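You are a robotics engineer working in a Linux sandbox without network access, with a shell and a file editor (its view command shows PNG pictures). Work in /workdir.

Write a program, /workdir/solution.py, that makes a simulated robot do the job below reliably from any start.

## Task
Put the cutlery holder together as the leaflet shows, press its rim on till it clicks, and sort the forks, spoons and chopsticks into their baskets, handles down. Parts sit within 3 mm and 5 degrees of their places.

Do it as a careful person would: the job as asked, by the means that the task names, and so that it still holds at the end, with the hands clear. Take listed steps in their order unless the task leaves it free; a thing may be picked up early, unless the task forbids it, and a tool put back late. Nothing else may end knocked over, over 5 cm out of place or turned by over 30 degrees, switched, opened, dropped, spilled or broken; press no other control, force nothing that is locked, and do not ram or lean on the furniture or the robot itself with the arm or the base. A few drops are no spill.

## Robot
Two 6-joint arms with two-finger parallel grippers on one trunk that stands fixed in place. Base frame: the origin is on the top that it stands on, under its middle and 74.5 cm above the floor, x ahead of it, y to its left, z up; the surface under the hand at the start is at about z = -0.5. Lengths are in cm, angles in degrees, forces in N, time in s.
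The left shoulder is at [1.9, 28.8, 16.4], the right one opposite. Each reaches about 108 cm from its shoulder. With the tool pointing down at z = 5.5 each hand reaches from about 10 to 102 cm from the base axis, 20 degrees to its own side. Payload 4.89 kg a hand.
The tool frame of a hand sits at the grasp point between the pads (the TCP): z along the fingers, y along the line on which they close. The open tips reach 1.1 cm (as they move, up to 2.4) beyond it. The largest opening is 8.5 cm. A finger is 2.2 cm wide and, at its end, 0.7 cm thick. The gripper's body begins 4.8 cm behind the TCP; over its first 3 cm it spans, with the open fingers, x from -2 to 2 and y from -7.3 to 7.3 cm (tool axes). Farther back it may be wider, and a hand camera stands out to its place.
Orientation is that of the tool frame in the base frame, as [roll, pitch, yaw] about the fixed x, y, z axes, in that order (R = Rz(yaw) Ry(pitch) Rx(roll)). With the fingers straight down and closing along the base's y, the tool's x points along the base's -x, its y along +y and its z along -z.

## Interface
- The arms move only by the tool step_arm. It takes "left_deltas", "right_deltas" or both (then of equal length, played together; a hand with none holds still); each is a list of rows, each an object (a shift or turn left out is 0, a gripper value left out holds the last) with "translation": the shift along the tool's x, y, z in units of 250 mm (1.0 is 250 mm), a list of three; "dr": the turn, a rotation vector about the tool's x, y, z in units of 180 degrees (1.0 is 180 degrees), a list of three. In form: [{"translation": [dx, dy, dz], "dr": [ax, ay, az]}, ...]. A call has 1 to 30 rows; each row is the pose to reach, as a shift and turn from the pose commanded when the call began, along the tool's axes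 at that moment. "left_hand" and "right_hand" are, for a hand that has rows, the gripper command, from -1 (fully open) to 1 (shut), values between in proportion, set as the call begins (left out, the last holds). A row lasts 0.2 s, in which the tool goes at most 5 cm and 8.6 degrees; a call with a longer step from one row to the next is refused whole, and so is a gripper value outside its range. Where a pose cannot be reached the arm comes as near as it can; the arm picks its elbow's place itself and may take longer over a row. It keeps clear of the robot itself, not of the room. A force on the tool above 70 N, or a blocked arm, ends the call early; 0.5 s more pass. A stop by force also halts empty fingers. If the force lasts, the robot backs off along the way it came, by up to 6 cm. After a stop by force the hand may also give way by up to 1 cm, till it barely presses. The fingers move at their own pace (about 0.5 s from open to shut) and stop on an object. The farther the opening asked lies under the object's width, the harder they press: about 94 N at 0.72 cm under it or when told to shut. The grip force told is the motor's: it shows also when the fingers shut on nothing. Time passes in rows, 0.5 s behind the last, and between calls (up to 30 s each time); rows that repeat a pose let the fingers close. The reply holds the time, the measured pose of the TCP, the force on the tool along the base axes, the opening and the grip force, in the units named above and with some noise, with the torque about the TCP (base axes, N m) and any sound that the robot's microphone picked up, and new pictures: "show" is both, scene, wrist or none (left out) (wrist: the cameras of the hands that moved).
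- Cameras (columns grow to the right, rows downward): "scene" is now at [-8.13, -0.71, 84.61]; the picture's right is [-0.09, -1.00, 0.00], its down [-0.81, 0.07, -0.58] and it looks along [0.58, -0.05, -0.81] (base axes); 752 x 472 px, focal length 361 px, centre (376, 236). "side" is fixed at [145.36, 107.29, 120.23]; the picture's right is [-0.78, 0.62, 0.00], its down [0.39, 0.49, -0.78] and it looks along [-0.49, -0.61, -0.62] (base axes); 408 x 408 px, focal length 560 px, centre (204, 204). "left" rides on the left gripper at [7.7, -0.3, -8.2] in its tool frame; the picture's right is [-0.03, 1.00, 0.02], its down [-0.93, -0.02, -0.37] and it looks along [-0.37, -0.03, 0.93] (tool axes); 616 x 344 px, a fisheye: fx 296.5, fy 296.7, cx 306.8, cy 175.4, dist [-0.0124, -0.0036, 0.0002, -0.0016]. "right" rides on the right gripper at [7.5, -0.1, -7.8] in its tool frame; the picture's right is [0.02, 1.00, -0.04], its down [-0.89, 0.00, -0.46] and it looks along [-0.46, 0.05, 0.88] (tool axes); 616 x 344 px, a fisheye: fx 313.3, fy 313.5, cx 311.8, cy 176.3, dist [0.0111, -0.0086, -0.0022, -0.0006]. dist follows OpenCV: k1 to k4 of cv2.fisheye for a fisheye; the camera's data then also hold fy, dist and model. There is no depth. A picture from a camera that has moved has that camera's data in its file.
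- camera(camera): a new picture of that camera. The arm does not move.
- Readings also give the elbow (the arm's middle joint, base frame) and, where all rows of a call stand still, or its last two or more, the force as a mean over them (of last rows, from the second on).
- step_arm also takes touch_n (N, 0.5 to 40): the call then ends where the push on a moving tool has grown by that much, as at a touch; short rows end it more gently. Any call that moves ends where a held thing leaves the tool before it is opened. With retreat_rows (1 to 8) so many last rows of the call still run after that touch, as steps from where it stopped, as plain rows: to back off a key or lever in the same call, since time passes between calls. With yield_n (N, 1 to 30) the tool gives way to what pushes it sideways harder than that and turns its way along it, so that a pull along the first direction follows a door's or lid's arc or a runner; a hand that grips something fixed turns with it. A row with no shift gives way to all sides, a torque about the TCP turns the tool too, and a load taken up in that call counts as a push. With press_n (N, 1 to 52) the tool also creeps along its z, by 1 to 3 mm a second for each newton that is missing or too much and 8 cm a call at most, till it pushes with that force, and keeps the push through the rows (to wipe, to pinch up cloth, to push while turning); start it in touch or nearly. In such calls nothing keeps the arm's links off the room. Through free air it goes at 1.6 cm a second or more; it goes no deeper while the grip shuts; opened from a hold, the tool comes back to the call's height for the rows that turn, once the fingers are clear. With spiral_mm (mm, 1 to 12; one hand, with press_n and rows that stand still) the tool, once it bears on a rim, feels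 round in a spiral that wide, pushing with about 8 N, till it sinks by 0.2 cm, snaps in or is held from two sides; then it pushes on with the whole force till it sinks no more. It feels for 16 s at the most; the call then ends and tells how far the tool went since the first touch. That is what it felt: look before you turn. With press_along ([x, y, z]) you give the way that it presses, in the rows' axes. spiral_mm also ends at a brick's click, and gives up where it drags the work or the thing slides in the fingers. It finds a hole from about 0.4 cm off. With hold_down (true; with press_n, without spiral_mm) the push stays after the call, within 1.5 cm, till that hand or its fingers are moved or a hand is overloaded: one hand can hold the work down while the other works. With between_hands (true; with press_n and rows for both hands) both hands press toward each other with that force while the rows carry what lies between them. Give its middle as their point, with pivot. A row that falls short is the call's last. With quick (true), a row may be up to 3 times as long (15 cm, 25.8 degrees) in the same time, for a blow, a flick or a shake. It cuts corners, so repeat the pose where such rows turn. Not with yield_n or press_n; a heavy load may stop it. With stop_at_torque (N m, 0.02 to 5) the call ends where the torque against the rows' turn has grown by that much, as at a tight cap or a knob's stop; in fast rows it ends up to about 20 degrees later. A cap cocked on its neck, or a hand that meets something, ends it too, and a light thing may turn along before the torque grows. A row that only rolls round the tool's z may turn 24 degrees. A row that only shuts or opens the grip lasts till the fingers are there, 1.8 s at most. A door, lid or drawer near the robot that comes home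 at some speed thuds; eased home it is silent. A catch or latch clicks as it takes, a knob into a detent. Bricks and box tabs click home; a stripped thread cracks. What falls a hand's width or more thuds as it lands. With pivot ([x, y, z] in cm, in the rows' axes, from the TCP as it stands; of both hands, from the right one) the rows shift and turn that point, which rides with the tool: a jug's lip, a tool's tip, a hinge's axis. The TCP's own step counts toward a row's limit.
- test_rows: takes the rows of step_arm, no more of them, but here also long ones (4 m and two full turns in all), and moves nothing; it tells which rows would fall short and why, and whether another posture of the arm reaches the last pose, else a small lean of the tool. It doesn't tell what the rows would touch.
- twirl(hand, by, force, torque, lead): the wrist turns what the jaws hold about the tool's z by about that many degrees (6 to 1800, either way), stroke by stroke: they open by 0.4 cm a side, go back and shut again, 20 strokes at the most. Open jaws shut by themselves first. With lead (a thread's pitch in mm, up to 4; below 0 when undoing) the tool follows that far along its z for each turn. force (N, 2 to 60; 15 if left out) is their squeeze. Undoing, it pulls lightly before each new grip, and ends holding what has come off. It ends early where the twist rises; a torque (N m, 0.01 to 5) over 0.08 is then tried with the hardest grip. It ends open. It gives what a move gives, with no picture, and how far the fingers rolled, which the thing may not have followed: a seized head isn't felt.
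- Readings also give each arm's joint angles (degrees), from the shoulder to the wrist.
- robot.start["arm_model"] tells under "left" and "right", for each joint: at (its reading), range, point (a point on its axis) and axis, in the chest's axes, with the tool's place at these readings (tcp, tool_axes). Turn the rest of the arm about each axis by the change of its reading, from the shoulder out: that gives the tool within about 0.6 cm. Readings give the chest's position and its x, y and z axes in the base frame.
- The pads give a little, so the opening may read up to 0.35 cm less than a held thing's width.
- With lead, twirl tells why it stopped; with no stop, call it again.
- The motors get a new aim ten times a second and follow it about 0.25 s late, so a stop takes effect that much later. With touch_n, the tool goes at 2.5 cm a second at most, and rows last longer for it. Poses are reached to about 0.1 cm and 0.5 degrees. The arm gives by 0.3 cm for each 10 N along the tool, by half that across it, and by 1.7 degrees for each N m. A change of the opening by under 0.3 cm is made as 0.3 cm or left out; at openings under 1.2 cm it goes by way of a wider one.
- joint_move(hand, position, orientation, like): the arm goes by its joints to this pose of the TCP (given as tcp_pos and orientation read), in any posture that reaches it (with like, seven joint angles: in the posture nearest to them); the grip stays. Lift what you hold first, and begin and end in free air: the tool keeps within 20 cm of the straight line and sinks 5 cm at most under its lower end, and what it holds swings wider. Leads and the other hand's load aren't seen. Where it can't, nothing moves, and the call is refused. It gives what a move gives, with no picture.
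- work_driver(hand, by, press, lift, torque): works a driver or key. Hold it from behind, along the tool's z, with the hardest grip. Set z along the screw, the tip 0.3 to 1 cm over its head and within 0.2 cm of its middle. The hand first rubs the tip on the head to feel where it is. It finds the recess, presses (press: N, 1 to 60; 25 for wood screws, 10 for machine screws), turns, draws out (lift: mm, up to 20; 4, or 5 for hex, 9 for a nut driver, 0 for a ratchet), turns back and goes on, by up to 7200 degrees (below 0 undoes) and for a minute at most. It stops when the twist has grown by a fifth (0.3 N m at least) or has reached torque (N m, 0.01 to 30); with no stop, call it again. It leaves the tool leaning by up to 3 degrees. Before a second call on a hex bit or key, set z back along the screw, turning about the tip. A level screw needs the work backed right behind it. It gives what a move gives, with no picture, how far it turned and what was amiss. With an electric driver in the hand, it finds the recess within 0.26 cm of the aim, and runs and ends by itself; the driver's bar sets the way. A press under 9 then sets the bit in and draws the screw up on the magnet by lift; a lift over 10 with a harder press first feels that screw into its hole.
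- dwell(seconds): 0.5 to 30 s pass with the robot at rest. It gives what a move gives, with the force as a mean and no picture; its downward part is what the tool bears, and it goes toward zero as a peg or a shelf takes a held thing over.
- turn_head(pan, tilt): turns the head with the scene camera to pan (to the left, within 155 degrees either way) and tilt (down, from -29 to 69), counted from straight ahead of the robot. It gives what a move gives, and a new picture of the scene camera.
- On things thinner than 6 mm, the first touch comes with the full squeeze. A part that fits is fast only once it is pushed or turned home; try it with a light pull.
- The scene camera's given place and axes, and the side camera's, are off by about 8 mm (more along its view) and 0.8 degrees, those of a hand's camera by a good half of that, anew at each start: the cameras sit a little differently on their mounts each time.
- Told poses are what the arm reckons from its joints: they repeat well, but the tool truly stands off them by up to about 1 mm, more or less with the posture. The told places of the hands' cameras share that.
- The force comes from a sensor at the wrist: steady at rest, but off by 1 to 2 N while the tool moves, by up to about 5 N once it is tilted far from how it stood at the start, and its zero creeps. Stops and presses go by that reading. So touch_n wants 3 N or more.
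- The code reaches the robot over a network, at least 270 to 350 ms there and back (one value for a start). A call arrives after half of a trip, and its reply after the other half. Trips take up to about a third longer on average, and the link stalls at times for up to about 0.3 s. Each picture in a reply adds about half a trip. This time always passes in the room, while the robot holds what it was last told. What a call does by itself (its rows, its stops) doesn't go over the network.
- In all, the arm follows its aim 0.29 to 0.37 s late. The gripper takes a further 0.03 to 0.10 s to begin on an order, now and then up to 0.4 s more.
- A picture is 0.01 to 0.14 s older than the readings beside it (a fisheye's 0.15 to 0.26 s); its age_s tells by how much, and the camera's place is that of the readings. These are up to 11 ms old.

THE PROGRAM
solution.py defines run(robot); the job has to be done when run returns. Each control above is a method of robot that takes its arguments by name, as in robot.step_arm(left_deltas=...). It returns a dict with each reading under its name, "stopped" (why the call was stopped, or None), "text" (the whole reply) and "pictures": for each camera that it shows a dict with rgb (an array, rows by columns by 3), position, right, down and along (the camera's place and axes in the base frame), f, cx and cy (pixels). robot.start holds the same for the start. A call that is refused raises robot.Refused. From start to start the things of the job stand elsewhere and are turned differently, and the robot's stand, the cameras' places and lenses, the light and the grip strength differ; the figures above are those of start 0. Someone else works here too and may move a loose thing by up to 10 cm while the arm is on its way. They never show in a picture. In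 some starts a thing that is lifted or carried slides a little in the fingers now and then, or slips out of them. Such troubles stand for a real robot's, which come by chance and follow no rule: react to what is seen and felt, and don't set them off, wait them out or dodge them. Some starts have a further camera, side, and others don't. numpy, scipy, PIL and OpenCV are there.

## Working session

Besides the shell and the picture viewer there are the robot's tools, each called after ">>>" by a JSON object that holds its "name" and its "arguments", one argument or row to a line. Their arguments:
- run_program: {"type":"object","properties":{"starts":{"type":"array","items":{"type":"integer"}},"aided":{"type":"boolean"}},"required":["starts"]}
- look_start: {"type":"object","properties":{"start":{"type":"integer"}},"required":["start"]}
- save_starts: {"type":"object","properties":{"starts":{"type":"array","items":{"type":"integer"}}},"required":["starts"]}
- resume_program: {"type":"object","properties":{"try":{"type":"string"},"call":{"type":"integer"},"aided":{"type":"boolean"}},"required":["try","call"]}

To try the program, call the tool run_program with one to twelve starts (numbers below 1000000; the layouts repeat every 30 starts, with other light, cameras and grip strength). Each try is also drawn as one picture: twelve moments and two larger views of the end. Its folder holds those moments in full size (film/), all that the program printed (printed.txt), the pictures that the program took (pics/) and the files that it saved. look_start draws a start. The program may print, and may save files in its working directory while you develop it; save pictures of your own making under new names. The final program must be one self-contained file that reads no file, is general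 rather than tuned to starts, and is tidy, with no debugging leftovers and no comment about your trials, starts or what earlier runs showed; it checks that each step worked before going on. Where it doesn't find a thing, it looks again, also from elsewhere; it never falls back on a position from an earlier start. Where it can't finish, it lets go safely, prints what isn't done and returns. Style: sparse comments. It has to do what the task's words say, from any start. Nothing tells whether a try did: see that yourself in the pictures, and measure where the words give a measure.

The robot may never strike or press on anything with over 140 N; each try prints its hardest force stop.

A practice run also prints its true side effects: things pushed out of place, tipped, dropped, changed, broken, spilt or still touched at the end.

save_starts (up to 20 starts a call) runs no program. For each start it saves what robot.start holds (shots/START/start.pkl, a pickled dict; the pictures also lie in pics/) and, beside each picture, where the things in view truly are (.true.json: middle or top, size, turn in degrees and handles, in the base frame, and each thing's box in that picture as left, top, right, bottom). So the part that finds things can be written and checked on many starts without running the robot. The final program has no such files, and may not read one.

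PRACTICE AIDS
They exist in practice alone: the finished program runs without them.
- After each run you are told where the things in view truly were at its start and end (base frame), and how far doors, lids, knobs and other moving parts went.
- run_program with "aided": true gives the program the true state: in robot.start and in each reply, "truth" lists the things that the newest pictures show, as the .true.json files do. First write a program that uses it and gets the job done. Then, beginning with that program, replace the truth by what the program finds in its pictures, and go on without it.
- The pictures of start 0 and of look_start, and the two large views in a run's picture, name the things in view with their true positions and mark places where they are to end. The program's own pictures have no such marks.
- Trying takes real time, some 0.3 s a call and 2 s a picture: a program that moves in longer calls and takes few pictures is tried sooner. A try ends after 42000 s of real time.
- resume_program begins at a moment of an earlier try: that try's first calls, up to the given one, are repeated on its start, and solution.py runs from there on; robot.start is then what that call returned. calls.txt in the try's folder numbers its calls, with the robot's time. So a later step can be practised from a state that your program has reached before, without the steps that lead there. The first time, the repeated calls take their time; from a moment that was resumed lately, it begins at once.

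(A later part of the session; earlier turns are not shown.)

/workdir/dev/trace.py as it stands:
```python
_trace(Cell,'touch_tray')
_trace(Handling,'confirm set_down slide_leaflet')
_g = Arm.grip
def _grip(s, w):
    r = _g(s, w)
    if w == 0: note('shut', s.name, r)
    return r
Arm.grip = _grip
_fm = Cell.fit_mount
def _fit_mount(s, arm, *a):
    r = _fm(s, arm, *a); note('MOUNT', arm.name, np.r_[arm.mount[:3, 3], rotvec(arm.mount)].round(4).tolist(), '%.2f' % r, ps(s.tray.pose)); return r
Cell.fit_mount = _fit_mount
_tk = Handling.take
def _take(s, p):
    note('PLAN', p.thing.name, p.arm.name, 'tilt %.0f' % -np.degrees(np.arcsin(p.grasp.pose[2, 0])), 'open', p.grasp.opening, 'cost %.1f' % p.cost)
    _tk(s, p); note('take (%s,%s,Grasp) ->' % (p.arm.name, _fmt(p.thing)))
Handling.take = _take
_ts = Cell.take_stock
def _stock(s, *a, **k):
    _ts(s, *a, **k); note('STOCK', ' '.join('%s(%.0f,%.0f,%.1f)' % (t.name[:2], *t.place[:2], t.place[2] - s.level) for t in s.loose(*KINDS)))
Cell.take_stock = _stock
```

```bash
cd /workdir && wc -l src/*.py dev/*.py && cat src/60_job.py
```

```text
  113 src/10_geom.py
  272 src/20_vision.py
   48 src/25_search.py
  173 src/30_things.py
  303 src/40_arm.py
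  176 src/50_cell.py
   52 src/55_grasps.py
  364 src/60_job.py
   39 dev/base0.py
   20 dev/e1.py
   48 dev/e2.py
   18 dev/e3.py
   13 dev/e4.py
   12 dev/e5.py
   47 dev/rec.py
   21 dev/trace.py
 1719 total


# ---------------------------------------------------------------- handling

class Plan:
    """Which arm takes which thing how, and the way (a row of its poses) that it then goes."""

    def __init__(self, cost=np.inf, thing=None, arm=None, grasp=None, way=None):
        self.cost, self.thing, self.arm, self.grasp, self.way = cost, thing, arm, grasp, way

    def __lt__(self, other):
        return self.cost < other.cost

    def __bool__(self):
        return bool(np.isfinite(self.cost))


def way_down(pose, height=7):
    return np.array([shift(z=height) @ pose, pose])


class Handling:
    """Taking things up and setting them down."""

    def __init__(self, cell):
        self.cell = cell

    def costs(self, thing, ways, grasps):
        """For each arm, grasp and way how awkward it is; infinite where it can't be done."""
        costs = np.zeros((2, len(grasps), len(ways))) + [[grasp.cost] for grasp in grasps]
        for i, arm in enumerate(self.cell.arms):
            for opening in {grasp.opening for grasp in grasps}:
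                chosen = [j for j, grasp in enumerate(grasps) if grasp.opening == opening]
                poses = np.array([way @ grasps[j].pose for j in chosen for way in ways])
                room = arm.room(poses, opening, [thing, "mat"])
                angles = np.nan_to_num(arm.linkage.angles(poses[:, -1]))
                strain = (((angles - [0, 10, 110, 0, 0, 0]) / [60, 45, 70, 90, 70, 170]) ** 2).sum(1)
                costs[i, chosen] += np.where(room > 0, strain + 3 * (0.8 - room).clip(0), np.inf).reshape(len(chosen), -1)
        return costs

    def grip_frame(self, thing):
        """The thing's pose, raised as far as needed to keep the finger tips off what it lies on."""
        ground = min(self.cell.level, apply(thing.pose, thing.shape.points())[:, 2].min())
        return shift(z=max(0, ground - thing.place[2] - 0.05)) @ thing.pose

    def choose(self, thing, grasps, ways, way_costs):
        total = self.costs(thing, [way_down(self.grip_frame(thing))], grasps) + way_costs
        i, j, k = np.unravel_index(total.argmin(), total.shape)
        return Plan(total.min(), thing, self.cell.arms[i], grasps[j], ways[k])

    def plans(self, kind, ways, dislike):
        """The best direct plan; failing that, the best plan to lay a thing where it can be taken better."""
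        things = self.cell.loose(kind)
        if not things:
            raise Trouble(f"no {kind.name} was found")
        final = [grasp for grasp in GRASPS[kind] if grasp.final]
        placing = self.costs(things[0], ways, [grasp.slim() for grasp in final]) + dislike
        direct, detour = min(self.choose(thing, final, ways, placing) for thing in things), Plan()
        for thing in [] if direct else things:
            spots = self.free_spots(thing)
            if spots:
                onward = (self.costs(thing, spots, final) + placing.min(2, keepdims=True)).min((0, 1))
                best = np.argsort(onward)[:12]
                spots = [spots[k] for k in best]
                detour = min(detour, self.choose(thing, GRASPS[kind], spots, self.costs(thing, spots, GRASPS[kind]) + onward[best]))
        return direct, detour

    def free_spots(self, thing):
        tray, points = self.cell.tray.pose, thing.shape.points(2)
        others = Boxes([box.at(other.pose) for other in self.cell.things if other is not thing for box in other.shape.boxes])
        spots = [flat(x, y, 0, yaw) for x in (12, 15, -9.5) for y in (0, -8, 8) for yaw in range(0, 360, 30)]
        return [way_down(tray @ spot) for spot in spots
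                if others.distances(apply(tray @ spot, points)).min() > 2 and abs(apply(spot, points)[:, 0] - 3).max() < 16]

    def fetch(self, kind, ways, dislike=0.0):
        """Takes up a thing of this kind so that it can go one of these ways."""
        for _ in range(4):
            direct, detour = self.plans(kind, ways, dislike)
            if direct:
                self.take(direct)
                return direct.arm, direct.way
            if detour:
                self.take(detour)
                self.set_down(detour.arm, detour.way[-1] @ detour.grasp.pose)
            else:
                self.make_room(lambda: min(self.plans(kind, ways, dislike)))
        raise Trouble(f"the {kind.name} is out of reach")

    def inspect(self, arm, target, tool, distance=25):
        arm.grip(WIDEST)
        across = yaw_of(tool @ turn(z=90))
        offsets = sorted(cone(distance, 22, (across, across + 180)), key=lambda offset: np.linalg.norm(target + offset - arm.linkage.base))
        offsets += [offset for slant in (10, 30, 45, 60) for far in (30, 22) for offset in cone(far, slant, range(180, -180, -45))]
        view = arm.look(target, offsets, near=tool)
        if view is None:
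            raise Trouble(f"the {arm.name} camera cannot get a close look")
        return view

    def confirm(self, thing, views):
        pose, score = thing.kind.refit(views, thing.pose)
        if score < 0.55 or agreement(thing.shape, views[-1:], pose) < 0.4:
            raise Trouble(f"the {thing.name} is not where it was")
        thing.pose = pose
        return score

    def take(self, plan):
        arm, thing, grasp = plan.arm, plan.thing, plan.grasp
        views = [self.inspect(arm, apply(thing.pose, (0, 0, thing.shape.boxes[0].high[2])), thing.pose @ grasp.pose)]
        self.confirm(thing, views)
        arm.grip(grasp.opening)
        arm.travel(shift(z=5.5) @ self.grip_frame(thing) @ grasp.pose)
        self.confirm(thing, views + [arm.picture()])
        frame = self.grip_frame(thing)
        arm.glide(frame @ shift(z=3.4) @ grasp.pose)
        if not arm.feel(frame @ grasp.pose) or gap(arm.pose, frame @ grasp.pose)[0] < 0.35:
            arm.hold, arm.source = inv(arm.pose) @ thing.pose, arm.pose
            if max(grasp.width - 0.45, 0.15) < arm.grip(0) < grasp.width + 0.45:
                arm.load = thing
                arm.rise(4)
                return
        arm.grip(grasp.opening)
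        arm.rise(7)
        raise Trouble(f"the fingers missed the {thing.name}")

    def set_down(self, arm, tool):
        arm.travel(shift(z=5) @ tool)
        arm.feel(tool, 4)
        self.let_go(arm)

    def let_go(self, arm):
        thing = arm.load
        thing.pose, arm.load = arm.pose @ arm.hold, None
        arm.grip(min(arm.width + 1.5, WIDEST))
        arm.rise(6)

    def check_load(self, arm):
        """Sees how the load now sits between the fingers."""
        views, thing, pose = [arm.picture()], arm.load, arm.pose @ arm.hold
        shape = thing.shape.on_any_ground() if isinstance(thing.kind, Piece) else thing.shape
        slack = (1, 0.15, 0.5, 2, 8, 1) if abs(arm.hold[1, 1]) > 0.7 else (0.3, 1, 1, 5, 1, 1)
        fits = [refine(shape, views, pose, slack, reaches) for reaches in ((5, 3, 2), (9, 6, 3, 2), (16, 10, 6, 3, 2))]
        if best_fit(fits)[1] < 0.7:
            fits += [refine(shape, views, arm.pose @ twist([x, 0, z + 1, 0, pitch, 0]) @ shift(z=-1) @ arm.hold, slack, (10, 6, 3, 2))
                     for x in (-0.6, 0, 0.6) for z in (-0.6, 0, 0.6) for pitch in (-20, -10, 0, 10, 20)]
        seen, score = best_fit(fits)
        note('load', thing.name, ps(inv(pose) @ seen), '%.2f' % score, len(fits))
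        if score < 0.45:
            raise Trouble(f"the {thing.name} is not in the hand as it was")
        arm.hold = inv(arm.pose) @ seen

    def make_room(self, replan):
        """Slides the leaflet's stand aside, to where it hinders the arms least."""
        cell, options = self.cell, []
        start = cell.leaflet.pose
        for distance in (6, -6, 11, -11, 16, -16, 21, -21):
            goal = shift(*distance * cell.tray.pose[:3, 1]) @ start
            if abs(goal[1, 3]) < 13 and self.plan_slide(goal):
                cell.set_leaflet(goal)
                rest = [self.choose(thing, GRASPS[thing.kind], [None], 0).cost for thing in cell.loose(*KINDS)]
                options.append(Plan(replan().cost + np.minimum(rest, 10).sum() + abs(distance) / 8, way=goal))
                cell.set_leaflet(start)
        if not min(options, default=None):
            raise Trouble("there is no room to work")
        self.slide_leaflet(min(options).way)

    def plan_slide(self, goal):
        cell, leaflet = self.cell, self.cell.leaflet
        start, costs = leaflet.pose, 0
        way = [blend(start, goal, share) for share in np.linspace(0, 1, 5)]
        foot = Boxes([LEAFLET_FOOT.at(pose) for pose in way])
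        if any(foot.distances(apply(thing.pose, thing.shape.points(2))).min() < 0.3 for thing in cell.loose(*KINDS)):
            return Plan()
        for leaflet.pose in way:
            costs = costs + self.costs(None, [leaflet.pose @ SHEET @ way_down(np.eye(4), 6)], LEAFLET_GRASPS)
        leaflet.pose = start
        i, j, _ = np.unravel_index(costs.argmin(), costs.shape)
        return Plan(costs.min(), leaflet, cell.arms[i], LEAFLET_GRASPS[j], way)

    def slide_leaflet(self, goal):
        plan = self.plan_slide(goal)
        if not plan:
            raise Trouble("the leaflet cannot be moved")
        arm, leaflet, grasp = plan.arm, plan.thing, plan.grasp
        tool = leaflet.pose @ SHEET @ grasp.pose
        away = shift(*6 * (leaflet.pose @ SHEET)[:3, 2])
        arm.grip(grasp.opening)
        arm.travel(away @ tool)
        if not arm.feel(tool, 4):
            arm.grip(0)
            arm.rise(0.4)
            note('lifted', arm.reading('contact_force'), arm.reading('moment'))
            arm.feel(shift(z=0.4) @ goal @ SHEET @ grasp.pose, 15)
            arm.feel(shift(z=-0.4) @ arm.pose, 15)
            self.cell.set_leaflet(shift(*(arm.pose - tool)[:2, 3]) @ leaflet.pose)
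            arm.grip(grasp.opening)
        arm.glide(away @ arm.pose)
        note('leaflet', ps(leaflet.pose))
        arm.grip(WIDEST)
        self.cell.set_leaflet(self.cell.measure_leaflet(arm))
        note('leaflet', ps(leaflet.pose))


# ---------------------------------------------------------------- the job

class Job(Handling):
    def __init__(self, cell):
        super().__init__(cell)
        self.holder = None
        self.troubles = 0

    def attempt(self, step, check, tries=5):
        """Repeats a step till the check finds it done."""
        reason = None
        for _ in range(tries):
            try:
                if reason:
                    self.tidy_up()
                    if check():
                        return
                    self.cell.look_again(130 * self.troubles)
                    self.troubles += 1
                step()
                if check():
                    return
                reason = Trouble("it did not end in its place")
            except Trouble as trouble:
                reason = trouble
            note('RETRY', reason)
            print('retry:', reason)
        raise reason

    def tidy_up(self):
        for arm in self.cell.arms:
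            if arm.load:
                self.set_down(arm, arm.source)
            if arm.pose[2, 3] < self.cell.level + 16:
                arm.go(shift(z=self.cell.level + 17 - arm.pose[2, 3]) @ arm.pose)

    def nearest_arm(self, place):
        return min(self.cell.arms, key=lambda arm: np.linalg.norm(arm.pose[:3, 3] - place))

    def settle(self, kind, pose, shape):
        """Notes that a thing of this kind is in its place."""
        cell = self.cell
        cell.things = [thing for thing in cell.things if thing not in cell.loose(kind) or gap(thing.pose, pose)[0] > 3]
        cell.things.append(Thing(kind.name, shape, pose, kind, placed=True))

    def place_part(self, kind, target, height):
        arm, (high, low) = self.fetch(kind, [way_down(target @ flat(0, 0, height, yaw), 2.5) for yaw in (0, 180)])

        def standoff():
            return (arm.pose @ arm.hold)[2, 3] - target[2, 3]

        def lower():
            arm.feel(shift(z=-standoff() - 0.4) @ arm.pose, 6)
            note('seat', ps(inv(target) @ arm.pose @ arm.hold), arm.reading('contact_force'))

        arm.travel(high @ inv(arm.hold))
        for _ in range(3):
            self.check_load(arm)
            arm.glide(low @ inv(arm.hold), 1)
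            arm.step([low @ inv(arm.hold)] * 2)
            lower()
            if standoff() > 0.45:
                arm.press(12, spiral_mm=4)
                lower()
            if standoff() < 0.45:
                return self.let_go(arm)
            arm.rise(height + 2.5 - standoff(), 1)
        raise Trouble(f"the {kind.name} does not go into its place")

    def part_is_home(self, kind, target):
        arm = self.nearest_arm(target[:3, 3])
        top = apply(target, (0, 0, kind.shape.boxes[0].high[2]))
        arm.grip(WIDEST)
        views = [arm.look(top, cone(22, 20, bearings) + cone(28, 20, bearings)) for bearings in ((150, -150, 90), (-60, 60, -90))]
        pose, score = best_fit(refine(kind.shape, [view for view in views if view], target, (1, 1, 0.5, 2, 0.5, 5), reaches)
                               for reaches in ((3, 2), (6, 4, 3, 2)))
        off = apply(pose, (0, 0, kind.shape.boxes[0].high[2])) - top
        note('home', kind.name, off, ps(inv(target) @ pose), '%.2f' % score)
        if score < 0.5 or np.linalg.norm(off) > 0.4 or gap(pose, target)[1] > 3:
            return False
        self.settle(kind, flat(*(top + off)[:2], target[2, 3], yaw_of(pose)), kind.shape)
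        return True

    def fit_part(self, kind, target, height):
        self.attempt(lambda: self.place_part(kind, target, height), lambda: self.part_is_home(kind, target))
        return self.cell.things[-1].pose

    def press_rim(self, rim):
        arm = self.nearest_arm(rim[:3, 3])
        arm.grip(6.0)
        for y in (0, -PITCH, PITCH):
            tools = [rim @ pointing((0, y, RIM_HEIGHT + tip_reach(6)), yaw) for yaw in (90, -90)]
            tool = tools[arm.effort(tools).argmin()]
            arm.travel(shift(z=4) @ tool)
            arm.feel(shift(z=-0.5) @ tool, 4)
            note('rim', ps(inv(tool) @ arm.pose), arm.reading('contact_force'))
            for force in (20, 30, 40, 50)[:2 if y else 4]:
                if "heard" in arm.press(force, 10):
                    break
            note('rim', force, ps(inv(tool) @ arm.pose), arm.reading('contact_force'))
            arm.rise(4)

    def way_in(self, kind, slot, swing, lean):
        """The piece's poses: beside the holder, over the slot, at its mouth, and inside."""
        return np.array([slot @ shift(x, 0, BASKET_HEIGHT + z) @ turn(x=-tilt) @ turn(z=swing) @ kind.shape.upright()
                         for x, z, tilt in ((8.5, 3.2, lean), (0, 3.2, lean), (0, -0.5, lean), (0, -5.2, 0))])

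    def place_piece(self, kind, slot, lean):
        swings = np.array([0, 4, 10, 20, 30, -10, -20])
        arm, (beside, over, mouth, inside) = self.fetch(kind, [self.way_in(kind, slot, swing, lean) for swing in swings], abs(swings) / 4)
        arm.travel(beside @ inv(arm.hold))
        for _ in range(2):
            self.check_load(arm)
            arm.glide(beside @ inv(arm.hold))
            arm.glide(over @ inv(arm.hold))
            if not arm.feel(mouth @ inv(arm.hold)):
                arm.feel(inside @ inv(arm.hold))
            note('in', ps(inv(inside) @ arm.pose @ arm.hold), arm.reading('contact_force'), arm.width)
            if gap(arm.pose @ arm.hold, inside)[0] < 1.5:
                self.cell.things.remove(arm.load)
                arm.load = None
                arm.grip(arm.width + 0.8)
                return arm.glide(shift(*-7 * unit(arm.pose[:3, 2] * [1, 1, 0])) @ arm.pose, 1.2)
            arm.glide(over @ inv(arm.hold), 1)
            arm.glide(beside @ inv(arm.hold))
        raise Trouble(f"the {kind.name} does not go into its slot")

    def piece_is_home(self, kind, slot):
        arm, length = self.nearest_arm(slot[:3, 3]), np.ptp(kind.shape.spine[:, 0])
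        arm.grip(WIDEST)
        view = arm.look(apply(slot, (0, 0, length - 3)), cone(20, 60, (15, -15)) + cone(22, 48, (15, -15, 35, -35)) + cone(25, 35, (0, 40, -40)))
        poses = [slot @ twist([0, 0, 4.5, x, y, 0]) @ shift(z=SLOT_FLOOR - 4.5) @ kind.shape.upright() for x in (-5, -2.5, 0, 2.5, 5) for y in (-3, 3)]
        pose, score = best_fit(refine(kind.shape.on_any_ground(), [view], T, (1, 0.2, 0.2, 15, 2, 2), (8, 5, 3, 2)) for T in poses if view)
        end = apply(inv(slot) @ pose, kind.shape.spine[0]) - [0, 0, SLOT_FLOOR]
        note('stands', end, apply(inv(slot) @ pose, kind.shape.spine[-1]), '%.2f' % score)
        half = (0.3, 0.3) if kind is CHOPSTICK else (0.5, 1.2)
        self.settle(kind, slot, Shape([], None, [Box((-half[0], -half[1], 0), (*half, length + SLOT_FLOOR))]))
        return True

    def do(self):
        cell = self.cell
        cell.get_bearings()
        note([t.name for t in self.cell.things], ps(cell.leaflet.pose))
        leaflet_home = cell.leaflet.pose
        holder = self.fit_part(SLEEVE, cell.tray.pose @ shift(z=TRAY_FLOOR), 1.5)
        cell.screens.append(Box((-3.3, -11.7, 0), (3.3, 11.7, 8.0), holder))
        baskets = [self.fit_part(kind, holder @ shift(y=y), SLEEVE_HEIGHT + 0.5)
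                   for kind, y in ((GREEN_BASKET, -PITCH), (BLUE_BASKET, 0), (RED_BASKET, PITCH))]
        self.press_rim(self.fit_part(RIM, holder @ shift(z=RIM_SEAT), 3.1))
        for kind, basket in zip((CHOPSTICK, SPOON, FORK), baskets):
            for x, y in SLOTS:
                slot, lean = basket @ shift(x, y), 7 * (y > 0 and kind is not CHOPSTICK)
                done = []
                self.attempt(lambda: done.append(self.place_piece(kind, slot, lean)), lambda: done and self.piece_is_home(kind, slot))
        if gap(cell.leaflet.pose, leaflet_home)[0] > 1:
            self.slide_leaflet(leaflet_home)
        for arm in self.cell.arms:
            arm.park()


def run(robot):
    Job(Cell(robot)).do()
```

```bash
cd /workdir && cat src/40_arm.py && cat nt.sh build.sh
```

```text
# ---------------------------------------------------------------- arms

class Trouble(Exception):
    """A step did not work."""


DOWN = turn(y=180)
WIDEST = 8.5
TUCKS = (0, -8, -16, -24, -32)
UPPER_ARM, FOREARM, WRIST_OFFSET, WRIST_LINK, HAND = 42.5, 39.2, 13.4, 10.0, 24.21


def pointing(position, yaw, tilt=0.0):
    return flat(*position, yaw) @ turn(y=-tilt) @ DOWN


def tip_reach(width):
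    """How far the finger tips lie beyond the TCP at this opening."""
    return np.sqrt(5.7 ** 2 - (width / 2 - 0.55) ** 2) - 3.27


def finger_boxes(width):
    tip = tip_reach(width)
    finger = [Box((-1.3, width / 2 - 0.1, tip - 4), (1.3, width / 2 + 1.5, tip + 0.2)),
              Box((-2.1, 0, -9), (2.1, max(6.5, width / 2 + 3.3), tip - 6)),
              Box((-2.1, width / 2, tip - 6), (2.1, width / 2 + 3.6, tip - 3.6))]
    return finger + [box.at(turn(z=180)) for box in finger]


def hand_spheres(width):
    y, tip = width / 2, tip_reach(width)
    finger = [(x, y + 0.35, tip - z, 0.35) for x in (-0.78, 0, 0.78) for z in (0.33, 1.0)]
    finger += [(x, y + 0.65, tip - z, 0.65) for x in (-0.5, 0.5) for z in (1.35, 2.3, 3.2)]
    finger += [(x, y + 0.9, tip - 4.7, 1.0) for x in (-1, 1)]
    finger += [(0, y + 2.2, tip - 4.6, 1.3), (0, 0.65 * y + 4.0, tip / 2 - 5.7, 1.5), (0, 0.3 * y + 5.4, -7.3 - 0.3 * y, 1.7),
               (0, 0.3 * y + 1.4, -5.2, 2.2), (0, 2.8, -8, 2.6)]
    body = [(0, 0, z, 4.6) for z in (-12.5, -16, -20, -24, -27)] + [(8.1, 0, -10.1, 2.7), (5.2, 0, -11.6, 1.5), (-4, 0, -10, 3)]
    return np.vstack([finger, np.array(finger) * [1, -1, 1, 1], body])


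class Linkage:
    """The arm's geometry. Its angles are heading, lean, elbow, wrist pitch, wrist side angle and roll."""

    def __init__(self, base):
        self.base, self.inward = np.array(base, float), -np.sign(base[1])

    @staticmethod
    def plane(heading):
        c, s = np.cos(heading), np.sin(heading)
        return np.stack([c, s, 0 * c], -1), np.stack([-s, c, 0 * c], -1)

    def angles(self, poses):
        x, z = poses[:, :3, 0], poses[:, :3, 2]
        wrist = poses[:, :3, 3] - HAND * z - self.base
        with np.errstate(invalid="ignore"):
            heading = np.arctan2(wrist[:, 1], wrist[:, 0])
            heading -= self.inward * np.arcsin(WRIST_OFFSET / np.hypot(wrist[:, 0], wrist[:, 1]))
            ahead, left = self.plane(heading)
            link = unit(np.cross(z, left))
            root = wrist - WRIST_LINK * link
            out, up = (root * ahead).sum(-1), root[:, 2]
            elbow = np.arccos((out ** 2 + up ** 2 - UPPER_ARM ** 2 - FOREARM ** 2) / (2 * UPPER_ARM * FOREARM))
        lean = np.arctan2(out, up) - np.arctan2(FOREARM * np.sin(elbow), UPPER_ARM + FOREARM * np.cos(elbow))
        pitch = np.arctan2(link[:, 2], (link * ahead).sum(-1))
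        roll = np.arctan2((x * np.cross(link, z)).sum(-1), -(x * link).sum(-1))
        return np.degrees([heading, lean, elbow, pitch, np.arcsin((z * left).sum(-1).clip(-1, 1)), roll]).T

    @staticmethod
    def allows(angles, spare=0):
        heading, lean, elbow, pitch, side, roll = angles.T
        turns = np.array([heading, lean - 10, elbow - 87, lean + elbow + pitch - 103, side, roll]).T
        return (abs(turns) < np.subtract([120, 75, 69, 160, 70, 173], spare)).all(-1)

    def joints(self, angles):
        """Elbow, forearm's end, wrist's root, and the tool's pose."""
        heading, lean, bend, pitch, side, roll = np.radians(angles).T[:, :, None]
        ahead, left = self.plane(heading[:, 0])
        up = np.array([0.0, 0.0, 1.0])
        elbow = self.base + UPPER_ARM * (np.sin(lean) * ahead + np.cos(lean) * up)
        end = elbow + FOREARM * (np.sin(lean + bend) * ahead + np.cos(lean + bend) * up)
        root = end + self.inward * WRIST_OFFSET * left
        link = np.cos(pitch) * ahead + np.sin(pitch) * up
        z = np.cos(side) * np.cross(left, link) + np.sin(side) * left
        x = np.sin(roll) * np.cross(link, z) - np.cos(roll) * link
        poses = np.tile(np.eye(4), (len(angles), 1, 1))
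        poses[:, :3] = np.stack([x, np.cross(z, x), z, root + WRIST_LINK * link + HAND * z], -1)
        return elbow, end, root, poses

    def spheres(self, angles, carried):
        """Centres and radii that cover the links; `carried` are spheres in the tool's frame."""
        elbow, end, root, poses = self.joints(angles)
        inward = (root - end) / WRIST_OFFSET
        wrist = poses[:, :3, 3] - HAND * poses[:, :3, 2]
        links = [(self.base + 4 * inward, self.base + 15.5 * inward, 3, 7.0),
                 (self.base + 13.8 * inward, elbow + 13.8 * inward, 13, 6.0), (elbow + 2 * inward, elbow + 15 * inward, 3, 7.0),
                 (elbow + 0.7 * inward, end + 0.7 * inward, 10, 5.0), (end - 1.5 * inward, root, 5, 5.2),
                 (1.2 * root - 0.2 * wrist, wrist, 4, 5.2)]
        held = np.einsum("nij,sj->nsi", poses[:, :3, :3], carried[:, :3]) + poses[:, None, :3, 3]
        centres = np.concatenate([np.linspace(a, b, n, axis=1) for a, b, n, _ in links] + [held], 1)
        return centres, np.concatenate([np.full(n, r) for _, _, n, r in links] + [carried[:, 3]])

    def sweep(self, a, b):
        """Poses on the way from one set of angles to another."""
        return self.joints(np.linspace(a, b, int(np.linalg.norm((b - a) * [0.7, 0.7, 0.5, 0.3, 0.3, 0.25])) + 2))[3]


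class Arm:
    def __init__(self, cell, name):
        self.cell, self.name = cell, name
        start = cell.robot.start
        self.linkage = Linkage(np.add(start["chest position"], start["arm_model"][name]["point"][0]))
        self.lens = inv(self.pose) @ View(start["pictures"][name]).told
        self.mount = np.eye(4)
        self.rest, self.outward_limit = self.pose, 0
        self.load = self.hold = self.source = None

    def reading(self, key):
        return np.array(self.cell.readings[f"{self.name}_{key}"], float)

    @property
    def pose(self):
        T = shift(*self.reading("tcp_pos"))
        T[:3, :3] = Rotation.from_euler("xyz", self.reading("orientation"), degrees=True).as_matrix()
        return T

    @property
    def width(self):
        return float(self.reading("width"))

    @property
    def other(self):
        return next(arm for arm in self.cell.arms if arm is not self)

    def outfit(self):
        """Spheres round the hand and its load."""
        points = apply(self.hold, self.load.shape.points()) if self.load else np.zeros((0, 3))
        return np.vstack([hand_spheres(self.width), np.c_[points, np.zeros(len(points))]])

    def clearance(self, poses, outfit=None, ignore=(), partner=None):
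        """For each pose and obstacle the room between them; `partner` is a pose to assume for the other arm."""
        angles = self.linkage.angles(np.asarray(poses))
        centres, radii = self.linkage.spheres(np.nan_to_num(angles), self.outfit() if outfit is None else outfit)
        room = list((Boxes(self.cell.obstacles(ignore)).distances(centres) - radii).min(-1))
        own = np.linalg.norm(centres[:, :29:2, None] - centres[:, None, 38:], axis=-1) - radii[:29:2, None] - radii[38:]
        partner = self.other.pose if partner is None else partner
        points, sizes = self.other.linkage.spheres(self.other.linkage.angles(partner[None]), self.other.outfit())
        apart = (cdist(centres.reshape(-1, 3), points[0]) - sizes).min(1).reshape(len(angles), -1) - radii
        return np.where(self.linkage.allows(angles), [*room, own.min((1, 2)) + 1.5, apart.min(1) - 1.5], -99.0).T

    def room(self, ways, width, ignore=()):
        """The least room along each of these rows of poses, with the other arm at rest."""
        ways = np.asarray(ways)
        room = np.full(len(ways), -99.0)
        angles = self.linkage.angles(ways.reshape(-1, 4, 4))
        ok = self.linkage.allows(angles, 3) & (-self.linkage.inward * angles[:, 0] < self.outward_limit)
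        ok = ok.reshape(len(ways), -1).all(1)
        if ok.any():
            each = self.clearance(ways[ok].reshape(-1, 4, 4), hand_spheres(width), ignore, self.other.rest)
            room[ok] = each.reshape(ok.sum(), -1).min(1)
        return room

    def size_up(self):
        """Finds how far the arm can swing outward between the leaflet and the camera's post, and where it rests."""
        headings = np.arange(-21, 90, 3)
        angles = np.array([(-self.linkage.inward * heading, lean, 45, 0, 0, 0) for lean in TUCKS for heading in headings])
        centres, radii = self.linkage.spheres(angles, hand_spheres(0))
        room = (Boxes(self.cell.obstacles()).distances(centres) - radii).min((0, 2)).reshape(len(TUCKS), -1)
        self.outward_limit = headings[np.cumprod(room[:, 1:] > 0.3, axis=1).sum(1).max()] + 1
        comfort = room.clip(max=1.5) - abs(headings) / 20 - abs(np.add(TUCKS, 16))[:, None] / 40
        self.rest = self.linkage.joints(angles)[3][comfort.argmax()]

    def effort(self, poses, start=None):
        angles = self.linkage.angles(np.array([self.pose if start is None else start, *poses]))
        effort = np.linalg.norm((angles[1:] - angles[0]) * [2, 2, 1.5, 1, 1, 0.7], axis=1)
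        return np.where(self.linkage.allows(angles[1:]), effort, np.inf)

    def route(self, goal, margin):
        """A way to the goal that keeps clear of everything known, or None."""
        ends = np.array([self.pose, goal])
        first, last = self.linkage.angles(ends)
        outfit = self.outfit()
        room = self.clearance(ends, outfit)
        if room[1].min() < -0.5:
            return None
        needed = np.minimum(np.where(room > -99, room, margin).min(0) - 0.2, margin)
        detours = [[]]
        for lift in (3, 8, 14, 22):
            raised = ends.copy()
            raised[:, 2, 3] = ends[:, 2, 3].max() + lift
            above = self.linkage.angles(raised)
            detours += [above[:1], above[1:], above]
        for lean in TUCKS:
            for forearm in (105, 85):
                tucked = np.array([first, last])
                tucked[:, 1:3] = lean, forearm - lean
                detours += [tucked, [detours[6][0], *tucked, detours[6][1]]]
        for spread in np.linspace(0.2, 1.5, 120):
            shares = np.sort(self.cell.random.random(2))[:, None]
            detours.append(first + shares * (last - first) + spread * self.cell.random.normal([0, -8, 0, 0, 0, 0], [15, 12, 12, 25, 20, 35], (2, 6)))
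        for detour in detours:
            stops = np.array([first, *detour, last])
            if self.linkage.allows(stops[1:]).all():
                path = np.concatenate([self.linkage.sweep(a, b) for a, b in zip(stops, stops[1:])])
                if all((self.clearance(part, outfit) >= needed).all() for part in (path[1::6], path[1:])):
                    return path
        return None

    def step(self, poses, width=None, **options):
        back = inv(self.pose)
        options[f"{self.name}_deltas"] = [{"translation": (D[:3, 3] / 25).tolist(), "dr": (rotvec(D) / 180).tolist()}
                                          for D in back @ np.asarray(poses)]
        if width is not None:
            options[f"{self.name}_hand"] = float(np.clip(1 - 2 * width / WIDEST, -1, 1))
        reply = self.cell.call("step_arm", **options)
        if self.load and self.width < 0.12:
            lost, self.load = self.load, None
            self.cell.things.remove(lost)
            raise Trouble(f"the {lost.name} slipped out of the fingers")
        return reply

    def follow(self, path, pace=4.2, **options):
        """Runs along a path at `pace` cm a row, easing in and out. False if something stopped it."""
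        lengths = [max(d / pace, a / min(7.5, 1.5 + 1.5 * pace)) + 1e-6 for d, a in map(gap, path, path[1:])]
        times = np.r_[0, np.cumsum(lengths)]
        k = np.arange(int(times[-1]) + 3)
        speeds = np.minimum(1, np.minimum(k + 1, k[::-1] + 1) / 3)
        places = np.interp(np.cumsum(speeds) / speeds.sum() * times[-1], times, np.arange(len(path)))
        rows = [blend(path[int(p)], path[min(int(p) + 1, len(path) - 1)], p % 1) for p in places]
        for part in np.array_split(np.array(rows), (len(rows) + 22) // 23):
            if self.step(part, **options)["stopped"]:
                return False
            distance, angle = gap(self.pose, part[-1])
            if distance > 0.7 or angle > 1.0:
                if distance > 3 or angle > 6:
                    raise Trouble(f"the {self.name} arm fell short")
                self.cell.call("dwell", seconds=0.5)
                self.step([part[-1]] * 2)
        return True

    def glide(self, goal, pace=2.0):
        if not self.follow(line(self.pose, goal), pace):
            raise Trouble(f"the {self.name} hand met something")

    def feel(self, goal, force=5.0, pace=0.5):
        """Moves straight toward the goal till it touches something. True if it did."""
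        return not self.follow(line(self.pose, goal), pace, touch_n=force)

    def go(self, goal):
        for margin, pace in ((2.0, 4.2), (0.2, 2.0)):
            path = self.route(goal, margin)
            if path is not None:
                if not self.follow(path, pace):
                    raise Trouble(f"the {self.name} arm met something")
                return True
        return False

    def park(self):
        return gap(self.pose, self.rest)[0] < 1 or self.go(self.rest)

    def reach(self, goal):
        """Goes to the goal if there is a free way. The other arm makes room first."""
        self.other.park()
        return self.go(goal)

    def rise(self, height, pace=2.5):
        self.glide(shift(z=height) @ self.pose, pace)

    def press(self, force, rows=5, **options):
        """Pushes straight down."""
        return self.step([self.pose] * rows, press_n=force, press_along=(-self.pose[2, :3]).tolist(), **options)

    def travel(self, goal):
        if not self.reach(goal):
            raise Trouble(f"the {self.name} arm has no free way")

    def grip(self, width):
        if abs(self.width - width) > 0.15:
            self.step([self.pose] * 3, width)
        return self.width

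    def picture(self):
        blinds = [box.at(arm.pose) for arm in self.cell.arms for box in finger_boxes(arm.width)]
        return View(self.cell.call("camera", camera=self.name)["pictures"][self.name], self.mount, blinds + self.cell.screens)

    def aim(self, eye, target, roll):
        """The tool's pose that puts the target in the middle of a picture taken from the eye."""
        along = unit(np.subtract(target, eye))
        down = unit(np.cross(along, turn(z=roll)[:3, 1]) + 1e-6)
        camera = shift(*eye)
        camera[:3, :3] = Rotation.from_matrix(np.array([np.cross(down, along), down, along]).T).as_matrix()
        return camera @ inv(self.lens)

    def look(self, target, offsets, rolls=range(-180, 180, 30), near=None):
        """A picture of the target from the first of these offsets that can be reached, or None."""
        for offset in offsets:
            poses = np.array([self.aim(np.add(target, offset), target, roll) for roll in rolls])
            poses = poses[self.room(poses[:, None], self.width) > 0.5]
            for pose in poses[np.argsort(self.effort(poses, near) + 150 * poses[:, 2, 2])[:2]]:
                if self.reach(pose):
                    return self.picture()
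        return None
#!/bin/bash
# nt.sh run [from-pattern]
sed -n "/${2:-sleeve.,}/,\$p" /workdir/runs/$1/notes.txt | grep -v '^    ' | sed -e 's/  */ /g' -e 's/\[ /[/g' -e 's/stopped in row [0-9]* //' -e 's/ -> None//' -e 's/; the commanded pose is now the measured one//' | cut -c1-200
#!/bin/bash
# build.sh final | dev [extra.py]
cd /workdir
cat src/*.py > solution.py
if [ "$1" != final ]; then
  [ -n "$2" ] && cat "$2" >> solution.py
  sed -e '/^TRACE$/{r dev/trace.py' -e 'd}' dev/rec.py >> solution.py
fi
python -c "import ast;ast.parse(open('/workdir/solution.py').read())" && wc -l solution.py
```

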